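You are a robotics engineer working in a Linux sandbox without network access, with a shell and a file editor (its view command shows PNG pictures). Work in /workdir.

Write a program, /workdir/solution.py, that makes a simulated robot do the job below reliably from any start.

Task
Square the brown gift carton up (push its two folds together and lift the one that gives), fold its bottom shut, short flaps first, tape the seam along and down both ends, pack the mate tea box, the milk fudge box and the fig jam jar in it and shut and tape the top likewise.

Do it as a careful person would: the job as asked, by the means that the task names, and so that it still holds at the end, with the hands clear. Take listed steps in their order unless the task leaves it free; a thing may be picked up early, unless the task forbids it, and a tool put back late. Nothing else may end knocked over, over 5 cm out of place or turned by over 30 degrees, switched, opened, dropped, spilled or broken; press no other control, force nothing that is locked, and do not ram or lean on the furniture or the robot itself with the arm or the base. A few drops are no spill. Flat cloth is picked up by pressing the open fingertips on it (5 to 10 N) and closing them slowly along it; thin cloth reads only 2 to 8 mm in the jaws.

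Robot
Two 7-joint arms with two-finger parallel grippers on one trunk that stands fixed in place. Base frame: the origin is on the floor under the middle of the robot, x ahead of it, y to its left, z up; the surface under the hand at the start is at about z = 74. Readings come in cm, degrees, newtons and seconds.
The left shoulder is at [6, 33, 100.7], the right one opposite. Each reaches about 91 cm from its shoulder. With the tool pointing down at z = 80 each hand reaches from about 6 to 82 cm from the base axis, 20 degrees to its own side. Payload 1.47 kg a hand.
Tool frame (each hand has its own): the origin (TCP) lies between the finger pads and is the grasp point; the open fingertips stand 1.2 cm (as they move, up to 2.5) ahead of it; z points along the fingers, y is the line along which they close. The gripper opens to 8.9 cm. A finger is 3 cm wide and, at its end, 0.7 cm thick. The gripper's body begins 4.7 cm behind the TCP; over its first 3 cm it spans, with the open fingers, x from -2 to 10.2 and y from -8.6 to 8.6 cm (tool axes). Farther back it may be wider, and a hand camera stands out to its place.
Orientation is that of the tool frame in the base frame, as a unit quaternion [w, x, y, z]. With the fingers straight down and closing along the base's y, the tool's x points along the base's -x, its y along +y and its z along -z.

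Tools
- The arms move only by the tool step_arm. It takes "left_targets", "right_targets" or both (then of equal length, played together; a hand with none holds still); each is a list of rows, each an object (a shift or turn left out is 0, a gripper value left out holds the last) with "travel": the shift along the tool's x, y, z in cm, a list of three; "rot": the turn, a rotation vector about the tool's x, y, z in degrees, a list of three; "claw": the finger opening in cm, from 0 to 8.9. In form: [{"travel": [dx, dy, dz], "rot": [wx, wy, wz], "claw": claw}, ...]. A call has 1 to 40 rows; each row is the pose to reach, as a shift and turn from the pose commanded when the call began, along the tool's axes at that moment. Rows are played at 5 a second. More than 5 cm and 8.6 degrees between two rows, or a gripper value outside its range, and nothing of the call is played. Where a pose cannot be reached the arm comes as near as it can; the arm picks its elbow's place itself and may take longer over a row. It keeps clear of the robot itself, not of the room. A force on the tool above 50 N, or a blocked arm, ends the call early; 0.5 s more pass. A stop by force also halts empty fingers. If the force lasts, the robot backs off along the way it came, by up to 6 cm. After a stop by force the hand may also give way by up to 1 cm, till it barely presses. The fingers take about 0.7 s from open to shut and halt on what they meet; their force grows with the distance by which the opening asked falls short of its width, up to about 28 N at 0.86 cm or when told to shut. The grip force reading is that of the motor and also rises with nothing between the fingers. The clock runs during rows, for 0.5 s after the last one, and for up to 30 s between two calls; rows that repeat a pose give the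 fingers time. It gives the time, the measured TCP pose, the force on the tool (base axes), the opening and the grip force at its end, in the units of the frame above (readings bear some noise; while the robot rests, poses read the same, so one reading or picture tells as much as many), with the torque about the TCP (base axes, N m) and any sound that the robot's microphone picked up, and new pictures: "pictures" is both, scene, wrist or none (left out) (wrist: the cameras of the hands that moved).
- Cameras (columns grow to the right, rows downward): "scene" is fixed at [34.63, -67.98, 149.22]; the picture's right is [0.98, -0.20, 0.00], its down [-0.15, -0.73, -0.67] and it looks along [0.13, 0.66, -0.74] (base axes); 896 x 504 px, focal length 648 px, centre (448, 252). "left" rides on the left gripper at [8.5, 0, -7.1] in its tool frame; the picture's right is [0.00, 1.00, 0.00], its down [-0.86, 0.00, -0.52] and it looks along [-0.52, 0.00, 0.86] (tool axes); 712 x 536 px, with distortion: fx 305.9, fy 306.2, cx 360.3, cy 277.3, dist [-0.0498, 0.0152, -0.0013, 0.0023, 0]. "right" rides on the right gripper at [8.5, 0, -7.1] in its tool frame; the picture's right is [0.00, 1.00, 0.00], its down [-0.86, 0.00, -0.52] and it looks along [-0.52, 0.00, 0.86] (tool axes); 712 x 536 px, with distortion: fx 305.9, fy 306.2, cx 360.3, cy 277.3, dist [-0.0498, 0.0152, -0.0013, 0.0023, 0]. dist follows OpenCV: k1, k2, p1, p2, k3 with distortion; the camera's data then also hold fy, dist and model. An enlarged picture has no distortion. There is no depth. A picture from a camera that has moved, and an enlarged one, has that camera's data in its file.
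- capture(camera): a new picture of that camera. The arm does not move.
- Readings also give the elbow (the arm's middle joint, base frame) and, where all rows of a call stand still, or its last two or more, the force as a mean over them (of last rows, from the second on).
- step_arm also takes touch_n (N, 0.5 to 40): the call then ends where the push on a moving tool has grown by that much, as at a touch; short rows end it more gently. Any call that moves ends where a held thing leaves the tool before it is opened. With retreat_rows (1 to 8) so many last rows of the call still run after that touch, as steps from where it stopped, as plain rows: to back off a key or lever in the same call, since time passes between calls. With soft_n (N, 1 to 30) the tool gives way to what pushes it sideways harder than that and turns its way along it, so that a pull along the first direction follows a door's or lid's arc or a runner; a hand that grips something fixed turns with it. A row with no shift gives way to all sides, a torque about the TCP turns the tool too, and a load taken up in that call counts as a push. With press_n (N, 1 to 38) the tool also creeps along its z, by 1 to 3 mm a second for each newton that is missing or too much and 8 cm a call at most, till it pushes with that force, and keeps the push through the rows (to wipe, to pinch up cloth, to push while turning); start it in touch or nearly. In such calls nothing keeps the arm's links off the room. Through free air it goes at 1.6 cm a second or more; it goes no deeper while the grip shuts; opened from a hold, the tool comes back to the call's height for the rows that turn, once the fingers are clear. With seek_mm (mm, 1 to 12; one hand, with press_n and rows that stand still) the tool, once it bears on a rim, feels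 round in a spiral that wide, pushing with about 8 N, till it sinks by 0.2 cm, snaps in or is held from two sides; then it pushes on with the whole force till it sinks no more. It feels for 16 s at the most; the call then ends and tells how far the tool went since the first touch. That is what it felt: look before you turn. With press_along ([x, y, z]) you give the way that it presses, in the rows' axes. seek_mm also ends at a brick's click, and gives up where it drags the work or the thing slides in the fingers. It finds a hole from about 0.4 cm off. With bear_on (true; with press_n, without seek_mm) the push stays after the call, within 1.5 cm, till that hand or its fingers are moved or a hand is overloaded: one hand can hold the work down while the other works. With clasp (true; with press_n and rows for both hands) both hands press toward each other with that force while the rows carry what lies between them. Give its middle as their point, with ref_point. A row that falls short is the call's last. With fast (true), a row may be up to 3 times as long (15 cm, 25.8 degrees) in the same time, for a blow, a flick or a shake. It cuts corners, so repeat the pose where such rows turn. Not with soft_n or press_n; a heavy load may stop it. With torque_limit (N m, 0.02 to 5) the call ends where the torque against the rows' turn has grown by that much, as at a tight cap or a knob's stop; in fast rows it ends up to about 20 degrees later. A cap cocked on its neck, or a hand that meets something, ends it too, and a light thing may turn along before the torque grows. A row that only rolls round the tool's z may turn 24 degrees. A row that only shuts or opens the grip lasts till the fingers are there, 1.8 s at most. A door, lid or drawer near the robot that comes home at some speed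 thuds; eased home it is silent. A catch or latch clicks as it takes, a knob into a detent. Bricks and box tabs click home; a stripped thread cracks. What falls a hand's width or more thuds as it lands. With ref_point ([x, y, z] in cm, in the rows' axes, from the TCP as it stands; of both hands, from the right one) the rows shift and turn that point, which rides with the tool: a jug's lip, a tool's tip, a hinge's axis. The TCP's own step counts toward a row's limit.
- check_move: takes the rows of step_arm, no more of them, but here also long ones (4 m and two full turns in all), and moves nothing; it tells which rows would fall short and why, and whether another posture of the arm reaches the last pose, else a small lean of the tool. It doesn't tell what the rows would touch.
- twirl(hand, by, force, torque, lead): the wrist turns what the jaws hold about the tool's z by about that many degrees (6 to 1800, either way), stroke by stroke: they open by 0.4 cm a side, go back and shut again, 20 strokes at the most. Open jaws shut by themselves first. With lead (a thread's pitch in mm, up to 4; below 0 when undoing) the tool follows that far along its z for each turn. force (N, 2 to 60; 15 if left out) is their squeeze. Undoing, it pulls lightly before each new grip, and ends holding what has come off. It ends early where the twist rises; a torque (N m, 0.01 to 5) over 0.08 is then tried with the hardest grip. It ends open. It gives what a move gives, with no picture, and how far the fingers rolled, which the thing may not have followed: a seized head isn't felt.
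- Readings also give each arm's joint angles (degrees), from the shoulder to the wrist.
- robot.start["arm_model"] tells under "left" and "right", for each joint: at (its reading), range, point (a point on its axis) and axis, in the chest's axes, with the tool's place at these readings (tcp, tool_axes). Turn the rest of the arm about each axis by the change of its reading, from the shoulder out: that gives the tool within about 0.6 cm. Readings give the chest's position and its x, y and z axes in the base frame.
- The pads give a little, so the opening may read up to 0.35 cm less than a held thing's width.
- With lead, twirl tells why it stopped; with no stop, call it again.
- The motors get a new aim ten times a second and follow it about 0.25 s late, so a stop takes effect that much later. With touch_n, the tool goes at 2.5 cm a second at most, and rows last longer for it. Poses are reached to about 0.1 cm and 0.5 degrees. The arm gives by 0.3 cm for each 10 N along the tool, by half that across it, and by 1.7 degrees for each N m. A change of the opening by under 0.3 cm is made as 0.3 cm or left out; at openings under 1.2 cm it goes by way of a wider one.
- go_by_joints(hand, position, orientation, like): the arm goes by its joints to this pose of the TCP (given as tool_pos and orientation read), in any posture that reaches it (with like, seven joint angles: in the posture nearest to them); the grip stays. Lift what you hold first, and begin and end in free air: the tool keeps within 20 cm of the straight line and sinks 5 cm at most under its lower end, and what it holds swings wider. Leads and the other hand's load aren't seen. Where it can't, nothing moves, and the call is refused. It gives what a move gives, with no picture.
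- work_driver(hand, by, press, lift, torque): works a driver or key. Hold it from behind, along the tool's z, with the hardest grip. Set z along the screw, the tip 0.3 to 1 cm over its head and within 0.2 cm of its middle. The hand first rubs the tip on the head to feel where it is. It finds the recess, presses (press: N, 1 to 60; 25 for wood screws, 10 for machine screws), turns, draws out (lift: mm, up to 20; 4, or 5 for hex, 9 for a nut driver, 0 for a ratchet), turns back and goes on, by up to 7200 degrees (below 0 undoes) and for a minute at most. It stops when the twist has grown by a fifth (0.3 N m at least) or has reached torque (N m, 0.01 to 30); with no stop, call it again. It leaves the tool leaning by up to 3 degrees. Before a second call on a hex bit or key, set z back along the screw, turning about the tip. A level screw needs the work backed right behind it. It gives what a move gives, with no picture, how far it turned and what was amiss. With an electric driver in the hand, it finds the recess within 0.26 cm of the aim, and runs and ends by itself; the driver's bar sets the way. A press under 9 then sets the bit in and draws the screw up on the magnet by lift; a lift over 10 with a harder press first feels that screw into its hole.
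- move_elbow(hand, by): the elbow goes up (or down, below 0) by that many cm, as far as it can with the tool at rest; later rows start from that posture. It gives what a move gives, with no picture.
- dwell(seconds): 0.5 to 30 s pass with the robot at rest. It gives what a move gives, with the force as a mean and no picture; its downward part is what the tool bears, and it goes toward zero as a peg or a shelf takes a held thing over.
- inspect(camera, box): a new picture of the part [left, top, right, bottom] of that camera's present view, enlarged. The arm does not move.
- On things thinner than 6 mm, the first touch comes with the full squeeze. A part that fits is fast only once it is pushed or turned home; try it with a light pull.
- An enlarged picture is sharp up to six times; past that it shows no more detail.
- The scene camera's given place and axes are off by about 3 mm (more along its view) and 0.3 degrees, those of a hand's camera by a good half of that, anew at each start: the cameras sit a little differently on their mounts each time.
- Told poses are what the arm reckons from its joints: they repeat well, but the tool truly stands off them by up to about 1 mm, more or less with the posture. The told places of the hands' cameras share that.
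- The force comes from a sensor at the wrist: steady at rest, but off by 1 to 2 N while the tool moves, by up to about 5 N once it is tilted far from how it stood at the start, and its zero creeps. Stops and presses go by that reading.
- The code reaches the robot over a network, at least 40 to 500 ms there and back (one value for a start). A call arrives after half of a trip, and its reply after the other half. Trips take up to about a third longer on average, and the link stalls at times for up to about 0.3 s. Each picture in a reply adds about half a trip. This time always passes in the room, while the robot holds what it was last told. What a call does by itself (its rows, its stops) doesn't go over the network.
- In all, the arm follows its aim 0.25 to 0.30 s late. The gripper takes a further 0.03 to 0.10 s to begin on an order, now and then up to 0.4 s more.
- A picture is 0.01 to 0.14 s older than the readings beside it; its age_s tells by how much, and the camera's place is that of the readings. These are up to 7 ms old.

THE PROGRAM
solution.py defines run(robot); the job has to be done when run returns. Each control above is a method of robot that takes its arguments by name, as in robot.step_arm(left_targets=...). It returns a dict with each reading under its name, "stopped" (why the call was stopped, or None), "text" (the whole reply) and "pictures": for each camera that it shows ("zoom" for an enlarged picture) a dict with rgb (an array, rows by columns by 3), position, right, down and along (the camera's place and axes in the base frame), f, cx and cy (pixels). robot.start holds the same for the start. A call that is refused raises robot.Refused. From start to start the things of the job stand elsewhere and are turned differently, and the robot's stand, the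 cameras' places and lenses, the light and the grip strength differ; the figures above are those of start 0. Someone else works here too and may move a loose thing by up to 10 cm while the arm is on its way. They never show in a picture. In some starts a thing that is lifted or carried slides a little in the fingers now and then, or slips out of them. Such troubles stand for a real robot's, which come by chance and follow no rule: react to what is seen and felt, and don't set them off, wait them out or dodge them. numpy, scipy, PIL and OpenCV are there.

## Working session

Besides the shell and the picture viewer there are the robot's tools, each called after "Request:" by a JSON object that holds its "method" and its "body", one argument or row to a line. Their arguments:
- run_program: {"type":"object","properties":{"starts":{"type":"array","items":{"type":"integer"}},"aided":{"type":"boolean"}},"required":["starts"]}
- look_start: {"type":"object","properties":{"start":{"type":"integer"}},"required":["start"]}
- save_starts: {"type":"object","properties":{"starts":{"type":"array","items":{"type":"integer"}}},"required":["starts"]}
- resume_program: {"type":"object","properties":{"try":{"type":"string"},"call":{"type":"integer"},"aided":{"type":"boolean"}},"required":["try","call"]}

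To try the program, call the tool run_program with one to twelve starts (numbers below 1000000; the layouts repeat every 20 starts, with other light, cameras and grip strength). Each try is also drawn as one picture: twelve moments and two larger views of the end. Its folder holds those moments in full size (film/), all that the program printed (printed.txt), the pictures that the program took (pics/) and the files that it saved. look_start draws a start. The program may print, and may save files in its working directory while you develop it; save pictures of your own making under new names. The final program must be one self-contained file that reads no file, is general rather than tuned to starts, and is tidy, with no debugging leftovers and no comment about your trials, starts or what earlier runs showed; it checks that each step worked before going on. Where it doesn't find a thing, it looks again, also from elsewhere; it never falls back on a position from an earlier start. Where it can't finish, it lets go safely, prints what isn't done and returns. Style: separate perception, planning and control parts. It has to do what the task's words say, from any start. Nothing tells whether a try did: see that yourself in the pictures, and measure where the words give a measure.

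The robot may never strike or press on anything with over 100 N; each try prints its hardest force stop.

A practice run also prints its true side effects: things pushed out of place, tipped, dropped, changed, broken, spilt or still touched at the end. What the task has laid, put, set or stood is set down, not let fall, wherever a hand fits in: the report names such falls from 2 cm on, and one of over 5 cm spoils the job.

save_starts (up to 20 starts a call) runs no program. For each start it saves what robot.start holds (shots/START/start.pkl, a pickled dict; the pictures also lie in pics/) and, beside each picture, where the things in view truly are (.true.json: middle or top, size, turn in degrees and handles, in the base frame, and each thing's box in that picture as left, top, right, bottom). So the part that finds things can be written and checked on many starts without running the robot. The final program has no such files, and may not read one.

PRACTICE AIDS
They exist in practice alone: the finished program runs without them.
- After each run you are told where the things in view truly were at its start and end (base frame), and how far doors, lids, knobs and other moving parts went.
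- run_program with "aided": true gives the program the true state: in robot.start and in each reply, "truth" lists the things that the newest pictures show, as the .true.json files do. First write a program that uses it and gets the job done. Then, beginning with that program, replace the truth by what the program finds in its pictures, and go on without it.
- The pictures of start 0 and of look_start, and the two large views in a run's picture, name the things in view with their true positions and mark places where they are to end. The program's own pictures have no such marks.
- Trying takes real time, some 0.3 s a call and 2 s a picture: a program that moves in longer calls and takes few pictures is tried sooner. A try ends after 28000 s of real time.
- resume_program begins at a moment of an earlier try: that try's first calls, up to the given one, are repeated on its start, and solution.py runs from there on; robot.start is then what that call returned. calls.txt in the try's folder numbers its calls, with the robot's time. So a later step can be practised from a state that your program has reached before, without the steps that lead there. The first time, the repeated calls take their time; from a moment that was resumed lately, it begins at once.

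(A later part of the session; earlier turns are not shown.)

Request:
{"method": "run_program", "body": {
  "starts": [1,2,3,5,6,7,8,10,11,19],
  "aided": true
}}

```text
start 1: the program ran to its end; ended at 690 s after 374 calls; force stops 0; side effects: none; picture: runs/041_start1/film.png
truly, at the start (base frame, cm): brown gift carton middle [54.4, -16.8, 74.2], turned -72.0 degrees; mate tea box middle [60.3, 11.2, 76.0], turned 132.0 degrees; brown gift carton inside top [50.1, -18.2, 82.8], turned -72.0 degrees; milk fudge box middle [46.7, 13.6, 75.5], turned -18.0 degrees; fig jam jar middle [70.1, -3.4, 77.0], turned -109.0 degrees; brown gift carton back bottom flap middle [50.6, -35.9, 75.2], turned to 0.0 degrees (shut 90.0, open 0.0); brown gift carton back wall middle [59.6, -33.0, 75.2], turned to 178.0 degrees (shut 90.0, open 0.0); brown gift carton right bottom flap middle [52.1, -39.1, 74.5], turned to -0.0 degrees (shut 90.0, open 0.0); brown gift carton right wall middle [60.6, -36.4, 74.5], turned to 2.0 degrees (shut 90.0, open 0.0); brown gift carton back top flap middle [68.5, -30.1, 75.2], turned to 0.0 degrees (shut 90.0, open 0.0); brown gift carton right top flap middle [69.2, -33.6, 74.5], turned to -0.0 degrees (shut 90.0, open 0.0); brown gift carton front bottom flap middle [45.4, -19.7, 74.2], turned to 0.0 degrees (shut 90.0, open 0.0); brown gift carton left wall middle [53.3, -13.5, 74.9], turned to 2.0 degrees (shut 90.0, open 0.0); brown gift carton left bottom flap middle [44.7, -16.2, 74.9], turned to 0.0 degrees (shut 90.0, open 0.0); brown gift carton left top flap middle [61.8, -10.7, 74.9], turned to 0.0 degrees (shut 90.0, open 0.0); brown gift carton front top flap middle [63.3, -13.9, 74.2], turned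 to 0.0 degrees (shut 90.0, open 0.0)
truly, at the end (base frame, cm): brown gift carton middle [41.2, -21.0, 87.6], turned -89.0 degrees; mate tea box middle [60.3, 11.2, 76.0], turned 132.0 degrees; brown gift carton inside top [49.9, -20.9, 92.1], turned -89.0 degrees; milk fudge box middle [46.7, 13.6, 75.5], turned -18.0 degrees; fig jam jar middle [70.1, -3.4, 77.0], turned -109.0 degrees; brown gift carton left bottom flap middle [49.7, -13.2, 92.3], turned to 90.0 degrees (shut 90.0, open 0.0); brown gift carton right bottom flap middle [50.1, -29.0, 92.3], turned to 90.0 degrees (shut 90.0, open 0.0); brown gift carton left wall middle [49.8, -8.9, 87.6], turned to 88.4 degrees (shut 90.0, open 0.0); brown gift carton right wall middle [50.1, -33.3, 87.6], turned to 88.4 degrees (shut 90.0, open 0.0); brown gift carton front bottom flap middle [45.6, -20.9, 92.7], turned to 90.3 degrees (shut 90.0, open 0.0); brown gift carton back bottom flap middle [54.3, -21.3, 92.7], turned to 90.3 degrees (shut 90.0, open 0.0); brown gift carton left top flap middle [49.8, -8.9, 78.7], turned to -0.0 degrees (shut 90.0, open 0.0); brown gift carton right top flap middle [50.1, -33.3, 78.7], turned to -0.0 degrees (shut 90.0, open 0.0); brown gift carton back wall middle [58.6, -21.2, 87.6], turned to 91.6 degrees (shut 90.0, open 0.0)
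truly, parts that move: brown gift carton back bottom flap turns from 90 (shut) to 0 (open) degrees: 0 at the start, -0.7 to 90.3 on the way, 90.3 at the end; brown gift carton back wall turns from 90 (shut) to 0 (open) degrees: 178 at the start, 48.2 to 178 on the way, 91.6 at the end; brown gift carton right bottom flap turns from 90 (shut) to 0 (open) degrees: -0 at the start, -0 to 116.6 on the way, 90 at the end; brown gift carton right wall turns from 90 (shut) to 0 (open) degrees: 2 at the start, 2 to 131.8 on the way, 88.4 at the end; brown gift carton back top flap turns from 90 (shut) to 0 (open) degrees: 0 at the start, 0 to 2.8 on the way, 1.6 at the end; brown gift carton right top flap turns from 90 (shut) to 0 (open) degrees: -0 at the start, -0 to -0 on the way, -0 at the end; brown gift carton front bottom flap turns from 90 (shut) to 0 (open) degrees: 0 at the start, 0 to 90.3 on the way, 90.3 at the end; brown gift carton left wall turns from 90 (shut) to 0 (open) degrees: 2 at the start, 2 to 131.8 on the way, 88.4 at the end
Trying to square the carton up: it has not stayed square
Trying to turn it round and tape the bottom's other half: the right arm cannot reach what it has to
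Trying to turn it round and tape the bottom's other half: the right arm cannot reach what it has to
Trying to turn it round and tape the bottom's other half: the right arm cannot reach what it has to
Trying to turn it round and tape the bottom's other half: the right arm cannot reach what it has to
Trying to turn it round and tape the bottom's other half: the right arm cannot reach what it has to
Not done: turn it round and tape the bottom's other half; see the tape gun back in its place; lay it on its side; set it upright; pack the tea box; pack the fudge box; pack the jam jar; shut the top and tape one half; see the tape gun back in its place; turn it round and tape the top's other half; see the tape gun back in its place

start 2: the program ran to its end; ended at 1679 s after 875 calls; force stops 0; side effects: none; picture: runs/041_start2/film.png
truly, at the start (base frame, cm): brown gift carton middle [38.1, -10.9, 74.2], turned -78.0 degrees; mate tea box middle [42.3, 16.2, 76.0], turned -124.0 degrees; brown gift carton inside top [33.8, -11.8, 82.8], turned -78.0 degrees; milk fudge box middle [53.6, 19.9, 75.5], turned -122.0 degrees; fig jam jar middle [54.3, 3.1, 77.0], turned -73.0 degrees; brown gift carton back wall middle [41.7, -27.5, 75.2], turned to 178.0 degrees (shut 90.0, open 0.0); brown gift carton back bottom flap middle [32.5, -29.4, 75.2], turned to 0.0 degrees (shut 90.0, open 0.0); brown gift carton right wall middle [42.4, -30.9, 74.5], turned to 2.0 degrees (shut 90.0, open 0.0); brown gift carton back top flap middle [50.9, -25.5, 75.2], turned to 0.0 degrees (shut 90.0, open 0.0); brown gift carton right bottom flap middle [33.6, -32.8, 74.5], turned to -0.0 degrees (shut 90.0, open 0.0); brown gift carton right top flap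 middle [51.2, -29.0, 74.5], turned to -0.0 degrees (shut 90.0, open 0.0); brown gift carton left wall middle [37.4, -7.4, 74.9], turned to 2.0 degrees (shut 90.0, open 0.0); brown gift carton front bottom flap middle [29.0, -12.8, 74.2], turned to 0.0 degrees (shut 90.0, open 0.0); brown gift carton front top flap middle [47.3, -8.9, 74.2], turned to 0.0 degrees (shut 90.0, open 0.0); brown gift carton left bottom flap middle [28.6, -9.3, 74.9], turned to 0.0 degrees (shut 90.0, open 0.0); brown gift carton left top flap middle [46.2, -5.5, 74.9], turned to 0.0 degrees (shut 90.0, open 0.0)
truly, at the end (base frame, cm): brown gift carton middle [54.8, -20.9, 79.2], turned -92.0 degrees; brown gift carton left top flap middle [46.5, -13.1, 83.9], turned to 90.0 degrees (shut 90.0, open 0.0); brown gift carton right top flap middle [45.8, -28.8, 83.9], turned to 90.0 degrees (shut 90.0, open 0.0); brown gift carton left wall middle [46.5, -8.8, 79.2], turned to 87.8 degrees (shut 90.0, open 0.0); brown gift carton right wall middle [45.8, -33.1, 79.2], turned to 87.8 degrees (shut 90.0, open 0.0); red tape gun middle [43.1, -58.9, 76.9], turned 12.0 degrees; brown gift carton back top flap middle [41.8, -21.2, 84.3], turned to 90.3 degrees (shut 90.0, open 0.0); brown gift carton front top flap middle [50.5, -20.8, 84.3], turned to 90.3 degrees (shut 90.0, open 0.0)
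truly, parts that move: brown gift carton back wall turns from 90 (shut) to 0 (open) degrees: 178 at the start, 49.1 to 178 on the way, 92.2 at the end; brown gift carton back bottom flap turns from 90 (shut) to 0 (open) degrees: 0 at the start, -0.1 to 90.3 on the way, 90 at the end; brown gift carton right wall turns from 90 (shut) to 0 (open) degrees: 2 at the start, 2 to 130.9 on the way, 87.8 at the end; brown gift carton back top flap turns from 90 (shut) to 0 (open) degrees: 0 at the start, -0.1 to 90.3 on the way, 90.3 at the end; brown gift carton right bottom flap turns from 90 (shut) to 0 (open) degrees: -0 at the start, -0 to 114.4 on the way, 89.7 at the end; brown gift carton right top flap turns from 90 (shut) to 0 (open) degrees: -0 at the start, -0 to 109.5 on the way, 90 at the end; brown gift carton left wall turns from 90 (shut) to 0 (open) degrees: 2 at the start, 2 to 130.9 on the way, 87.8 at the end; brown gift carton front bottom flap turns from 90 (shut) to 0 (open) degrees: 0 at the start, 0 to 90.3 on the way, 90 at the end
Trying to pack the fudge box: the fingers came down on the fudge box
The job is done.

start 3: the program ran to its end; ended at 1603 s after 896 calls; force stops 0; side effects: gift tape gun on the floor; picture: runs/041_start3/film.png
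truly, at the start (base frame, cm): brown gift carton middle [41.0, -14.7, 74.2], turned -81.0 degrees; mate tea box middle [34.6, 9.1, 76.0], turned 20.0 degrees; brown gift carton inside top [36.6, -15.4, 82.8], turned -81.0 degrees; milk fudge box middle [56.4, 11.9, 75.5], turned -72.0 degrees; fig jam jar middle [46.4, 11.6, 77.0], turned 8.0 degrees; brown gift carton left wall middle [40.5, -11.2, 74.9], turned to 2.0 degrees (shut 90.0, open 0.0); brown gift carton back wall middle [43.6, -31.5, 75.2], turned to 178.0 degrees (shut 90.0, open 0.0); brown gift carton left bottom flap middle [31.6, -12.6, 74.9], turned to 0.0 degrees (shut 90.0, open 0.0); brown gift carton left top flap middle [49.3, -9.9, 74.9], turned to 0.0 degrees (shut 90.0, open 0.0); brown gift carton front bottom flap middle [31.7, -16.2, 74.2], turned to 0.0 degrees (shut 90.0, open 0.0); brown gift carton front top flap middle [50.3, -13.3, 74.2], turned to 0.0 degrees (shut 90.0, open 0.0); brown gift carton back bottom flap middle [34.3, -33.0, 75.2], turned to 0.0 degrees (shut 90.0, open 0.0); brown gift carton back top flap middle [52.9, -30.1, 75.2], turned to 0.0 degrees (shut 90.0, open 0.0); brown gift carton right wall middle [44.2, -35.0, 74.5], turned to 2.0 degrees (shut 90.0, open 0.0); brown gift carton right bottom flap middle [35.3, -36.4, 74.5], turned to -0.0 degrees (shut 90.0, open 0.0); brown gift carton right top flap middle [53.0, -33.6, 74.5], turned to -0.0 degrees (shut 90.0, open 0.0)
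truly, at the end (base frame, cm): brown gift carton middle [37.4, -21.1, 79.2], turned 89.0 degrees; milk fudge box middle [46.0, -15.1, 76.2], turned -59.0 degrees; brown gift carton left top flap middle [45.7, -28.8, 84.0], turned to 88.9 degrees (shut 90.0, open 0.0); brown gift carton right top flap middle [46.4, -13.1, 84.0], turned to 88.9 degrees (shut 90.0, open 0.0); brown gift carton front top flap middle [40.8, -21.2, 86.9], turned to 53.2 degrees (shut 90.0, open 0.0); brown gift carton left wall middle [45.8, -33.2, 79.2], turned to 87.8 degrees (shut 90.0, open 0.0); brown gift carton right wall middle [46.3, -8.8, 79.2], turned to 87.8 degrees (shut 90.0, open 0.0); brown gift carton back top flap middle [51.3, -20.8, 86.9], turned to 53.2 degrees (shut 90.0, open 0.0)
truly, parts that move: brown gift carton left wall turns from 90 (shut) to 0 (open) degrees: 2 at the start, 2 to 131.6 on the way, 87.8 at the end; brown gift carton back wall turns from 90 (shut) to 0 (open) degrees: 178 at the start, 48.4 to 178 on the way, 92.2 at the end; brown gift carton left bottom flap turns from 90 (shut) to 0 (open) degrees: 0 at the start, 0 to 117.4 on the way, 89.7 at the end; brown gift carton left top flap turns from 90 (shut) to 0 (open) degrees: 0 at the start, 0 to 115.9 on the way, 88.9 at the end; brown gift carton front bottom flap turns from 90 (shut) to 0 (open) degrees: 0 at the start, 0 to 90.3 on the way, 90 at the end; brown gift carton front top flap turns from 90 (shut) to 0 (open) degrees: 0 at the start, -1.1 to 90.3 on the way, 53.2 at the end; brown gift carton back bottom flap turns from 90 (shut) to 0 (open) degrees: 0 at the start, -0.8 to 90.3 on the way, 90 at the end; brown gift carton back top flap turns from 90 (shut) to 0 (open)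 degrees: 0 at the start, -0.2 to 90.3 on the way, 53.2 at the end
Trying to turn it round and tape the bottom's other half: a move was stopped: stopped in row 15 (right hand): the held thing left the tool; the commanded pose is now the measured one
Trying to pack the jam jar: the way into the carton is blocked
Trying to pack the jam jar: the way into the carton is blocked
Trying to shut the top and tape one half: a hand fell short of its pose
Trying to shut the top and tape one half: the tape gun is not found
Trying to shut the top and tape one half: the tape gun is not found
Trying to shut the top and tape one half: the tape gun is not found
Trying to shut the top and tape one half: the tape gun is not found
Not done: shut the top and tape one half; see the tape gun back in its place; turn it round and tape the top's other half; see the tape gun back in its place

start 5: the program ran to its end; ended at 1748 s after 891 calls; force stops 0; side effects: none; picture: runs/041_start5/film.png
truly, at the start (base frame, cm): brown gift carton middle [53.6, -15.7, 74.2], turned -88.0 degrees; mate tea box middle [49.5, 15.6, 76.0], turned 128.0 degrees; brown gift carton inside top [49.2, -15.9, 82.8], turned -88.0 degrees; milk fudge box middle [63.8, 7.6, 75.5], turned -148.0 degrees; fig jam jar middle [33.6, 8.4, 77.0], turned 157.0 degrees; brown gift carton front bottom flap middle [44.3, -16.1, 74.2], turned to 0.0 degrees (shut 90.0, open 0.0); brown gift carton left bottom flap middle [44.5, -12.5, 74.9], turned to 0.0 degrees (shut 90.0, open 0.0); brown gift carton back bottom flap middle [44.9, -33.0, 75.2], turned to 0.0 degrees (shut 90.0, open 0.0); brown gift carton left wall middle [53.5, -12.2, 74.9], turned to 2.0 degrees (shut 90.0, open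 0.0); brown gift carton right bottom flap middle [45.4, -36.5, 74.5], turned to -0.0 degrees (shut 90.0, open 0.0); brown gift carton back wall middle [54.3, -32.7, 75.2], turned to 178.0 degrees (shut 90.0, open 0.0); brown gift carton right wall middle [54.4, -36.2, 74.5], turned to 2.0 degrees (shut 90.0, open 0.0); brown gift carton left top flap middle [62.5, -11.9, 74.9], turned to 0.0 degrees (shut 90.0, open 0.0); brown gift carton front top flap middle [63.0, -15.4, 74.2], turned to 0.0 degrees (shut 90.0, open 0.0); brown gift carton back top flap middle [63.6, -32.3, 75.2], turned to 0.0 degrees (shut 90.0, open 0.0); brown gift carton right top flap middle [63.4, -35.9, 74.5], turned to -0.0 degrees (shut 90.0, open 0.0)
truly, at the end (base frame, cm): brown gift carton middle [54.9, -20.9, 79.2], turned -91.0 degrees; brown gift carton left top flap middle [46.5, -13.1, 83.9], turned to 90.0 degrees (shut 90.0, open 0.0); brown gift carton right top flap middle [45.9, -28.8, 83.9], turned to 90.0 degrees (shut 90.0, open 0.0); brown gift carton left wall middle [46.4, -8.8, 79.2], turned to 88.1 degrees (shut 90.0, open 0.0); brown gift carton right wall middle [45.9, -33.1, 79.2], turned to 88.1 degrees (shut 90.0, open 0.0); brown gift carton back top flap middle [41.8, -21.1, 84.3], turned to 90.3 degrees (shut 90.0, open 0.0); brown gift carton front top flap middle [50.6, -20.8, 84.3], turned to 90.3 degrees (shut 90.0, open 0.0); red tape gun middle [52.9, -59.4, 76.9], turned 11.0 degrees
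truly, parts that move: brown gift carton front bottom flap turns from 90 (shut) to 0 (open) degrees: 0 at the start, 0 to 90.3 on the way, 90 at the end; brown gift carton left bottom flap turns from 90 (shut) to 0 (open) degrees: 0 at the start, 0 to 114.2 on the way, 89.7 at the end; brown gift carton back bottom flap turns from 90 (shut) to 0 (open) degrees: 0 at the start, -0.4 to 90.3 on the way, 90 at the end; brown gift carton left wall turns from 90 (shut) to 0 (open) degrees: 2 at the start, 2 to 131.7 on the way, 88.1 at the end; brown gift carton right bottom flap turns from 90 (shut) to 0 (open) degrees: -0 at the start, -0 to 119.9 on the way, 89.7 at the end; brown gift carton back wall turns from 90 (shut) to 0 (open) degrees: 178 at the start, 48.3 to 178 on the way, 91.9 at the end; brown gift carton right wall turns from 90 (shut) to 0 (open) degrees: 2 at the start, 2 to 131.7 on the way, 88.1 at the end; brown gift carton left top flap turns from 90 (shut) to 0 (open) degrees: 0 at the start, 0 to 115.7 on the way, 90 at the end
Trying to pack the jam jar: the way into the carton is blocked
The job is done.

start 6: the program ran to its end; ended at 1736 s after 772 calls; force stops 0; side effects: none; picture: runs/041_start6/film.png
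truly, at the start (base frame, cm): brown gift carton middle [57.9, -9.8, 74.2], turned -97.0 degrees; mate tea box middle [60.3, 10.8, 76.0], turned -65.0 degrees; brown gift carton inside top [53.4, -9.3, 82.8], turned -97.0 degrees; milk fudge box middle [60.1, 26.9, 75.5], turned -85.0 degrees; fig jam jar middle [50.9, 21.8, 77.0], turned -102.0 degrees; brown gift carton back bottom flap middle [46.6, -25.6, 75.2], turned to 0.0 degrees (shut 90.0, open 0.0); brown gift carton front bottom flap middle [48.5, -8.7, 74.2], turned to 0.0 degrees (shut 90.0, open 0.0); brown gift carton left bottom flap middle [49.3, -5.3, 74.9], turned to 0.0 degrees (shut 90.0, open 0.0); brown gift carton right bottom flap middle [46.6, -29.1, 74.5], turned to -0.0 degrees (shut 90.0, open 0.0); brown gift carton back wall middle [55.9, -26.6, 75.2], turned to 178.0 degrees (shut 90.0, open 0.0); brown gift carton left wall middle [58.3, -6.3, 74.9], turned to 2.0 degrees (shut 90.0, open 0.0); brown gift carton right wall middle [55.5, -30.2, 74.5], turned to 2.0 degrees (shut 90.0, open 0.0)
truly, at the end (base frame, cm): brown gift carton middle [37.1, -18.5, 79.2], turned 89.0 degrees; mate tea box middle [45.3, -24.5, 76.7], turned 89.0 degrees; brown gift carton inside top [45.8, -18.7, 74.8], turned 89.0 degrees; milk fudge box middle [45.1, -12.0, 76.2], turned 121.0 degrees; fig jam jar middle [50.8, 21.7, 77.0], turned -101.0 degrees; brown gift carton left top flap middle [45.6, -30.5, 88.2], turned to -0.0 degrees (shut 90.0, open 0.0); brown gift carton right top flap middle [46.0, -6.2, 88.2], turned to -0.0 degrees (shut 90.0, open 0.0); brown gift carton front top flap middle [37.1, -18.5, 88.6], turned to -0.6 degrees (shut 90.0, open 0.0); brown gift carton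 left wall middle [45.6, -30.5, 79.2], turned to 87.9 degrees (shut 90.0, open 0.0); brown gift carton right wall middle [46.0, -6.2, 79.2], turned to 87.9 degrees (shut 90.0, open 0.0); brown gift carton back top flap middle [54.5, -18.2, 88.6], turned to 0.1 degrees (shut 90.0, open 0.0)
truly, parts that move: brown gift carton back bottom flap turns from 90 (shut) to 0 (open) degrees: 0 at the start, -0.2 to 90.3 on the way, 90.1 at the end; brown gift carton front bottom flap turns from 90 (shut) to 0 (open) degrees: 0 at the start, 0 to 90.3 on the way, 90.1 at the end; brown gift carton left bottom flap turns from 90 (shut) to 0 (open) degrees: 0 at the start, 0 to 116.7 on the way, 89.9 at the end; brown gift carton right bottom flap turns from 90 (shut) to 0 (open) degrees: -0 at the start, -0 to 116.5 on the way, 89.9 at the end; brown gift carton back wall turns from 90 (shut) to 0 (open) degrees: 178 at the start, 47.7 to 178 on the way, 92.1 at the end; brown gift carton left wall turns from 90 (shut) to 0 (open) degrees: 2 at the start, 2 to 132.3 on the way, 87.9 at the end; brown gift carton right wall turns from 90 (shut) to 0 (open) degrees: 2 at the start, 2 to 132.3 on the way, 87.9 at the end; brown gift carton left top flap turns from 90 (shut) to 0 (open) degrees: 0 at the start, 0 to 0 on the way, -0 at the end
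Trying to square the carton up: a finger came down on something
Trying to pack the jam jar: the way into the carton is blocked
Trying to pack the jam jar: the way into the carton is blocked
Trying to pack the jam jar: the way into the carton is blocked
Trying to pack the jam jar: the way into the carton is blocked
Trying to pack the jam jar: the way into the carton is blocked
Not done: pack the jam jar; shut the top and tape one half; see the tape gun back in its place; turn it round and tape the top's other half; see the tape gun back in its place

start 7: the program ran to its end; ended at 1597 s after 885 calls; force stops 0; side effects: none; picture: runs/041_start7/film.png
truly, at the start (base frame, cm): brown gift carton middle [57.0, -12.6, 74.2], turned -86.0 degrees; mate tea box middle [71.8, 16.6, 76.0], turned -176.0 degrees; brown gift carton inside top [52.5, -12.8, 82.8], turned -86.0 degrees; milk fudge box middle [72.4, 8.0, 75.5], turned 5.0 degrees; fig jam jar middle [61.0, 7.3, 77.0], turned -173.0 degrees; brown gift carton left bottom flap middle [47.8, -9.6, 74.9], turned to 0.0 degrees (shut 90.0, open 0.0); brown gift carton front bottom flap middle [47.6, -13.2, 74.2], turned to 0.0 degrees (shut 90.0, open 0.0); brown gift carton left wall middle [56.8, -9.1, 74.9], turned to 2.0 degrees (shut 90.0, open 0.0); brown gift carton back bottom flap middle [48.7, -30.1, 75.2], turned to 0.0 degrees (shut 90.0, open 0.0); brown gift carton left top flap middle [65.7, -8.5, 74.9], turned to 0.0 degrees (shut 90.0, open 0.0); brown gift carton right bottom flap middle [49.3, -33.6, 74.5], turned to -0.0 degrees (shut 90.0, open 0.0); brown gift carton back wall middle [58.1, -29.5, 75.2], turned to 178.0 degrees (shut 90.0, open 0.0); brown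 gift carton front top flap middle [66.4, -12.0, 74.2], turned to 0.0 degrees (shut 90.0, open 0.0)
truly, at the end (base frame, cm): brown gift carton middle [54.8, -15.0, 79.2], turned -92.0 degrees; brown gift carton right top flap middle [45.7, -22.9, 83.9], turned to 90.0 degrees (shut 90.0, open 0.0); brown gift carton left top flap middle [46.5, -7.2, 83.9], turned to 90.0 degrees (shut 90.0, open 0.0); brown gift carton right wall middle [45.7, -27.2, 79.2], turned to 87.8 degrees (shut 90.0, open 0.0); brown gift carton left wall middle [46.4, -2.8, 79.2], turned to 87.8 degrees (shut 90.0, open 0.0); brown gift carton back top flap middle [41.7, -15.2, 84.3], turned to 90.3 degrees (shut 90.0, open 0.0); brown gift carton front top flap middle [50.4, -14.8, 84.3], turned to 90.3 degrees (shut 90.0, open 0.0)
truly, parts that move: brown gift carton left bottom flap turns from 90 (shut) to 0 (open) degrees: 0 at the start, 0 to 116.4 on the way, 89.7 at the end; brown gift carton front bottom flap turns from 90 (shut) to 0 (open) degrees: 0 at the start, -1.5 to 90.3 on the way, 90 at the end; brown gift carton left wall turns from 90 (shut) to 0 (open) degrees: 2 at the start, 2 to 131.9 on the way, 87.8 at the end; brown gift carton back bottom flap turns from 90 (shut) to 0 (open) degrees: 0 at the start, -1.6 to 90.3 on the way, 90 at the end; brown gift carton left top flap turns from 90 (shut) to 0 (open) degrees: 0 at the start, 0 to 117.9 on the way, 90 at the end; brown gift carton right bottom flap turns from 90 (shut) to 0 (open) degrees: -0 at the start, -0 to 118.3 on the way, 89.7 at the end; brown gift carton back wall turns from 90 (shut) to 0 (open) degrees: 178 at the start, 48.1 to 178 on the way, 92.2 at the end; brown gift carton front top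 flap turns from 90 (shut) to 0 (open) degrees: 0 at the start, -0.9 to 90.3 on the way, 90.3 at the end
Trying to turn it round and tape the top's other half: a move was stopped: stopped in row 2 (right hand): the held thing left the tool; the commanded pose is now the measured one
The job is done.

start 8: the program ran to its end; ended at 1543 s after 912 calls; force stops 0; side effects: none; picture: runs/041_start8/film.png
truly, at the start (base frame, cm): brown gift carton middle [49.8, -18.4, 74.2], turned -98.0 degrees; mate tea box middle [51.0, 11.0, 76.0], turned 18.0 degrees; brown gift carton inside top [45.3, -17.7, 82.8], turned -98.0 degrees; milk fudge box middle [65.5, 2.7, 75.5], turned 150.0 degrees; fig jam jar middle [32.8, 7.4, 77.0], turned 49.0 degrees; brown gift carton back bottom flap middle [38.1, -33.9, 75.2], turned to 0.0 degrees (shut 90.0, open 0.0); brown gift carton front bottom flap middle [40.5, -17.1, 74.2], turned to 0.0 degrees (shut 90.0, open 0.0); brown gift carton back wall middle [47.4, -35.2, 75.2], turned to 178.0 degrees (shut 90.0, open 0.0); brown gift carton left bottom flap middle [41.3, -13.6, 74.9], turned to 0.0 degrees (shut 90.0, open 0.0); brown gift carton left wall middle [50.3, -14.9, 74.9], turned to 2.0 degrees (shut 90.0, open 0.0); brown gift carton back top flap middle [56.7, -36.5, 75.2], turned to 0.0 degrees (shut 90.0, open 0.0); brown gift carton front top flap middle [59.1, -19.7, 74.2], turned to 0.0 degrees (shut 90.0, open 0.0); brown gift carton left top flap middle [59.2, -16.2, 74.9], turned to 0.0 degrees (shut 90.0, open 0.0)
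truly, at the end (base frame, cm): brown gift carton middle [54.3, -20.9, 79.2], turned -92.0 degrees; brown gift carton right top flap middle [45.3, -28.8, 83.9], turned to 90.0 degrees (shut 90.0, open 0.0); brown gift carton left top flap middle [46.0, -13.1, 83.9], turned to 90.0 degrees (shut 90.0, open 0.0); brown gift carton right wall middle [45.3, -33.1, 79.2], turned to 87.8 degrees (shut 90.0, open 0.0); brown gift carton left wall middle [46.0, -8.8, 79.2], turned to 87.8 degrees (shut 90.0, open 0.0); brown gift carton back top flap middle [41.3, -21.1, 84.3], turned to 90.3 degrees (shut 90.0, open 0.0); brown gift carton front top flap middle [50.0, -20.8, 84.3], turned to 90.3 degrees (shut 90.0, open 0.0); red tape gun middle [55.3, -58.1, 76.9], turned 15.0 degrees
truly, parts that move: brown gift carton back bottom flap turns from 90 (shut) to 0 (open) degrees: 0 at the start, -0.3 to 90.3 on the way, 90 at the end; brown gift carton front bottom flap turns from 90 (shut) to 0 (open) degrees: 0 at the start, 0 to 90.3 on the way, 90 at the end; brown gift carton back wall turns from 90 (shut) to 0 (open) degrees: 178 at the start, 47.9 to 178 on the way, 92.2 at the end; brown gift carton left bottom flap turns from 90 (shut) to 0 (open) degrees: 0 at the start, 0 to 116.7 on the way, 89.7 at the end; brown gift carton left wall turns from 90 (shut) to 0 (open) degrees: 2 at the start, 2 to 132.1 on the way, 87.8 at the end; brown gift carton back top flap turns from 90 (shut) to 0 (open) degrees: 0 at the start, -0.4 to 90.3 on the way, 90.3 at the end; brown gift carton front top flap turns from 90 (shut) to 0 (open) degrees: 0 at the start, -1.4 to 90.3 on the way, 90.3 at the end; brown gift carton left top flap turns from 90 (shut) to 0 (open)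 degrees: 0 at the start, 0 to 117.6 on the way, 90 at the end
Trying to turn it round and tape the bottom's other half: a move was stopped: stopped in row 1 (right hand): the held thing left the tool; the commanded pose is now the measured one
The job is done.

start 10: the program ran to its end; ended at 1556 s after 852 calls; force stops 0; side effects: none; picture: runs/041_start10/film.png
truly, at the start (base frame, cm): brown gift carton middle [33.4, -11.5, 74.2], turned -92.0 degrees; mate tea box middle [37.0, 13.2, 76.0], turned 146.0 degrees; brown gift carton inside top [28.9, -11.4, 82.8], turned -92.0 degrees; milk fudge box middle [50.6, 14.7, 75.5], turned 85.0 degrees; fig jam jar middle [25.1, 9.2, 77.0], turned -97.0 degrees; brown gift carton back top flap middle [42.0, -28.9, 75.2], turned to 0.0 degrees (shut 90.0, open 0.0); brown gift carton front top flap middle [42.7, -11.9, 74.2], turned to 0.0 degrees (shut 90.0, open 0.0); brown gift carton left top flap middle [42.5, -8.4, 74.9], turned to 0.0 degrees (shut 90.0, open 0.0); leaflet middle [66.1, -16.9, 87.3], turned -84.0 degrees; brown gift carton back wall middle [32.7, -28.5, 75.2], turned to 178.0 degrees (shut 90.0, open 0.0); brown gift carton left wall middle [33.5, -8.0, 74.9], turned to 2.0 degrees (shut 90.0, open 0.0); brown gift carton right top flap middle [41.5, -32.4, 74.5], turned to -0.0 degrees (shut 90.0, open 0.0); brown gift carton right wall middle [32.5, -32.0, 74.5], turned to 2.0 degrees (shut 90.0, open 0.0); brown gift carton back bottom flap middle [23.3, -28.1, 75.2], turned to 0.0 degrees (shut 90.0, open 0.0); brown gift carton front bottom flap middle [24.0, -11.2, 74.2], turned to 0.0 degrees (shut 90.0, open 0.0); brown gift carton left bottom flap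 middle [24.5, -7.7, 74.9], turned to 0.0 degrees (shut 90.0, open 0.0)
truly, at the end (base frame, cm): brown gift carton middle [49.1, -17.0, 79.2], turned -91.0 degrees; brown gift carton right top flap middle [40.1, -24.9, 83.9], turned to 90.0 degrees (shut 90.0, open 0.0); brown gift carton left top flap middle [40.6, -9.1, 83.9], turned to 90.0 degrees (shut 90.0, open 0.0); brown gift carton right wall middle [40.1, -29.2, 79.2], turned to 88.5 degrees (shut 90.0, open 0.0); brown gift carton left wall middle [40.6, -4.8, 79.2], turned to 88.5 degrees (shut 90.0, open 0.0); brown gift carton back top flap middle [36.0, -17.1, 84.3], turned to 90.3 degrees (shut 90.0, open 0.0); red tape gun middle [43.4, -54.3, 76.9], turned 12.0 degrees; brown gift carton front top flap middle [44.7, -16.9, 84.3], turned to 90.3 degrees (shut 90.0, open 0.0)
truly, parts that move: brown gift carton back top flap turns from 90 (shut) to 0 (open) degrees: 0 at the start, -0.1 to 90.3 on the way, 90.3 at the end; brown gift carton front top flap turns from 90 (shut) to 0 (open) degrees: 0 at the start, -1.6 to 90.3 on the way, 90.3 at the end; brown gift carton left top flap turns from 90 (shut) to 0 (open) degrees: 0 at the start, 0 to 118.7 on the way, 90 at the end; brown gift carton back wall turns from 90 (shut) to 0 (open) degrees: 178 at the start, 48.1 to 178 on the way, 91.5 at the end; brown gift carton left wall turns from 90 (shut) to 0 (open) degrees: 2 at the start, 2 to 131.9 on the way, 88.5 at the end; brown gift carton right top flap turns from 90 (shut) to 0 (open) degrees: -0 at the start, -0 to 114 on the way, 90 at the end; brown gift carton right wall turns from 90 (shut) to 0 (open) degrees: 2 at the start, 2 to 132 on the way, 88.5 at the end; brown gift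 carton back bottom flap turns from 90 (shut) to 0 (open) degrees: 0 at the start, -0.8 to 90.3 on the way, 90 at the end
The job is done.

start 11: the program ran to its end; ended at 1427 s after 758 calls; force stops 0; side effects: none; picture: runs/041_start11/film.png
truly, at the start (base frame, cm): brown gift carton middle [47.7, -5.6, 74.2], turned -108.0 degrees; mate tea box middle [43.1, 26.8, 76.0], turned 136.0 degrees; brown gift carton inside top [43.4, -4.2, 82.8], turned -108.0 degrees; milk fudge box middle [52.7, 11.9, 75.5], turned 7.0 degrees; fig jam jar middle [38.6, 14.4, 77.0], turned -42.0 degrees; brown gift carton back wall middle [42.5, -21.7, 75.2], turned to 178.0 degrees (shut 90.0, open 0.0); brown gift carton back bottom flap middle [33.6, -18.9, 75.2], turned to 0.0 degrees (shut 90.0, open 0.0); brown gift carton back top flap middle [51.5, -24.6, 75.2], turned to 0.0 degrees (shut 90.0, open 0.0); brown gift carton right bottom flap middle [32.9, -22.4, 74.5], turned to -0.0 degrees (shut 90.0, open 0.0); brown gift carton left wall middle [48.7, -2.2, 74.9], turned to 2.0 degrees (shut 90.0, open 0.0); brown gift carton front bottom flap middle [38.7, -2.7, 74.2], turned to 0.0 degrees (shut 90.0, open 0.0); brown gift carton front top flap middle [56.6, -8.4, 74.2], turned to 0.0 degrees (shut 90.0, open 0.0); brown gift carton left bottom flap middle [40.1, 0.5, 74.9], turned to 0.0 degrees (shut 90.0, open 0.0); brown gift carton left top flap middle [57.3, -4.9, 74.9], turned to 0.0 degrees (shut 90.0, open 0.0); leaflet middle [77.8, -4.7, 87.3], turned -74.0 degrees
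truly, at the end (base frame, cm): brown gift carton middle [37.4, -17.6, 79.2], turned 90.0 degrees; mate tea box middle [45.7, -24.1, 76.7], turned -90.0 degrees; brown gift carton inside top [46.1, -17.7, 74.8], turned 90.0 degrees; milk fudge box middle [45.5, -12.0, 76.2], turned -57.0 degrees; fig jam jar middle [38.6, 14.8, 77.0], turned -36.0 degrees; brown gift carton left top flap middle [46.1, -29.8, 88.2], turned to -0.0 degrees (shut 90.0, open 0.0); brown gift carton right top flap middle [46.2, -5.4, 88.2], turned to 0.0 degrees (shut 90.0, open 0.0); brown gift carton front top flap middle [37.4, -17.6, 88.6], turned to 0.3 degrees (shut 90.0, open 0.0); brown gift carton left wall middle [46.1, -29.8, 79.2], turned to 89.4 degrees (shut 90.0, open 0.0); brown gift carton right wall middle [46.2, -5.4, 79.2], turned to 89.4 degrees (shut 90.0, open 0.0); brown gift carton back top flap middle [54.7, -17.6, 88.6], turned to 0.7 degrees (shut 90.0, open 0.0); red tape gun middle [52.5, -54.1, 76.9], turned 10.0 degrees
truly, parts that move: brown gift carton back wall turns from 90 (shut) to 0 (open) degrees: 178 at the start, 47.9 to 178 on the way, 90.6 at the end; brown gift carton back bottom flap turns from 90 (shut) to 0 (open) degrees: 0 at the start, -0.6 to 90.3 on the way, 90.2 at the end; brown gift carton back top flap turns from 90 (shut) to 0 (open) degrees: 0 at the start, -0.1 to 2.6 on the way, 0.7 at the end; brown gift carton right bottom flap turns from 90 (shut) to 0 (open) degrees: -0 at the start, -0 to 118.2 on the way, 89.9 at the end; brown gift carton left wall turns from 90 (shut) to 0 (open) degrees: 2 at the start, 2 to 132.1 on the way, 89.4 at the end; brown gift carton front bottom flap turns from 90 (shut) to 0 (open) degrees: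 0 at the start, 0 to 90.3 on the way, 90.2 at the end; brown gift carton front top flap turns from 90 (shut) to 0 (open) degrees: 0 at the start, -0.9 to 2 on the way, 0.3 at the end; brown gift carton left bottom flap turns from 90 (shut) to 0 (open) degrees: 0 at the start, 0 to 116.5 on the way, 89.9 at the end
Trying to pack the jam jar: the way into the carton is blocked
Trying to pack the jam jar: the way into the carton is blocked
Trying to pack the jam jar: the way into the carton is blocked
Trying to pack the jam jar: a move was stopped: stopped in row 4 (left hand): the held thing left the tool; the commanded pose is now the measured one
Trying to pack the jam jar: the way into the carton is blocked
Not done: pack the jam jar; shut the top and tape one half; see the tape gun back in its place; turn it round and tape the top's other half; see the tape gun back in its place

start 19: the program ran to its end; ended at 464 s after 319 calls; force stops 0; side effects: gift tape gun on the floor; picture: runs/041_start19/film.png
truly, at the start (base frame, cm): brown gift carton middle [37.7, -7.0, 74.2], turned -62.0 degrees; mate tea box middle [32.7, 18.9, 76.0], turned -116.0 degrees; brown gift carton inside top [33.7, -9.1, 82.8], turned -62.0 degrees; milk fudge box middle [55.8, 27.6, 75.5], turned 120.0 degrees; fig jam jar middle [35.0, 30.3, 77.0], turned 148.0 degrees; brown gift carton front top flap middle [46.0, -2.6, 74.2], turned to 0.0 degrees (shut 90.0, open 0.0); brown gift carton left top flap middle [44.0, 0.3, 74.9], turned to 0.0 degrees (shut 90.0, open 0.0); brown gift carton back top flap middle [53.9, -17.6, 75.2], turned to 0.0 degrees (shut 90.0, open 0.0); brown gift carton left wall middle [36.0, -3.9, 74.9], turned to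 2.0 degrees (shut 90.0, open 0.0); brown gift carton back wall middle [45.6, -22.0, 75.2], turned to 178.0 degrees (shut 90.0, open 0.0); brown gift carton front bottom flap middle [29.4, -11.4, 74.2], turned to 0.0 degrees (shut 90.0, open 0.0); brown gift carton left bottom flap middle [28.1, -8.1, 74.9], turned to 0.0 degrees (shut 90.0, open 0.0); brown gift carton back bottom flap middle [37.4, -26.4, 75.2], turned to 0.0 degrees (shut 90.0, open 0.0); leaflet middle [73.2, -9.1, 87.3], turned -88.0 degrees
truly, at the end (base frame, cm): brown gift carton middle [37.6, -14.7, 87.6], turned -90.0 degrees; mate tea box middle [32.7, 18.9, 76.0], turned -116.0 degrees; brown gift carton inside top [46.2, -14.8, 92.1], turned -90.0 degrees; milk fudge box middle [55.8, 27.6, 75.5], turned 120.0 degrees; fig jam jar middle [35.0, 30.3, 77.0], turned 148.0 degrees; brown gift carton left bottom flap middle [46.2, -7.1, 92.3], turned to 90.0 degrees (shut 90.0, open 0.0); brown gift carton right bottom flap middle [46.3, -22.8, 92.3], turned to 90.0 degrees (shut 90.0, open 0.0); brown gift carton left wall middle [46.3, -2.7, 87.6], turned to 89.0 degrees (shut 90.0, open 0.0); brown gift carton right wall middle [46.2, -27.1, 87.6], turned to 89.0 degrees (shut 90.0, open 0.0); brown gift carton front bottom flap middle [41.9, -14.8, 92.7], turned to 90.3 degrees (shut 90.0, open 0.0); brown gift carton back bottom flap middle [50.6, -15.1, 92.7], turned to 90.3 degrees (shut 90.0, open 0.0); brown gift carton left top flap middle [46.3, -2.7, 78.7], turned to -0.0 degrees (shut 90.0, open 0.0); brown gift carton right top flap middle [46.2, -27.0, 78.7], turned to 1.4 degrees (shut 90.0, open 0.0); brown gift carton back wall middle [54.9, -15.1, 87.6], turned to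 91.0 degrees (shut 90.0, open 0.0)
truly, parts that move: brown gift carton front top flap turns from 90 (shut) to 0 (open) degrees: 0 at the start, -1.5 to 2 on the way, 0.1 at the end; brown gift carton left top flap turns from 90 (shut) to 0 (open) degrees: 0 at the start, 0 to 0 on the way, -0 at the end; brown gift carton back top flap turns from 90 (shut) to 0 (open) degrees: 0 at the start, -0.1 to 3.2 on the way, 2.4 at the end; brown gift carton left wall turns from 90 (shut) to 0 (open) degrees: 2 at the start, 2 to 131.7 on the way, 89 at the end; brown gift carton back wall turns from 90 (shut) to 0 (open) degrees: 178 at the start, 48.3 to 178 on the way, 91 at the end; brown gift carton front bottom flap turns from 90 (shut) to 0 (open) degrees: 0 at the start, 0 to 90.3 on the way, 90.3 at the end; brown gift carton left bottom flap turns from 90 (shut) to 0 (open) degrees: 0 at the start, 0 to 114.2 on the way, 90 at the end; brown gift carton back bottom flap turns from 90 (shut) to 0 (open) degrees: 0 at the start, -0.9 to 90.3 on the way, 90.3 at the end
Trying to shut the bottom and tape one half: a hand fell short of its pose
Trying to shut the bottom and tape one half: the tape gun is not found
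Trying to shut the bottom and tape one half: the tape gun is not found
Trying to shut the bottom and tape one half: the tape gun is not found
Trying to shut the bottom and tape one half: the tape gun is not found
Not done: shut the bottom and tape one half; see the tape gun back in its place; turn it round and tape the bottom's other half; see the tape gun back in its place; lay it on its side; set it upright; pack the tea box; pack the fudge box; pack the jam jar; shut the top and tape one half; see the tape gun back in its place; turn it round and tape the top's other half; see the tape gun back in its place
```

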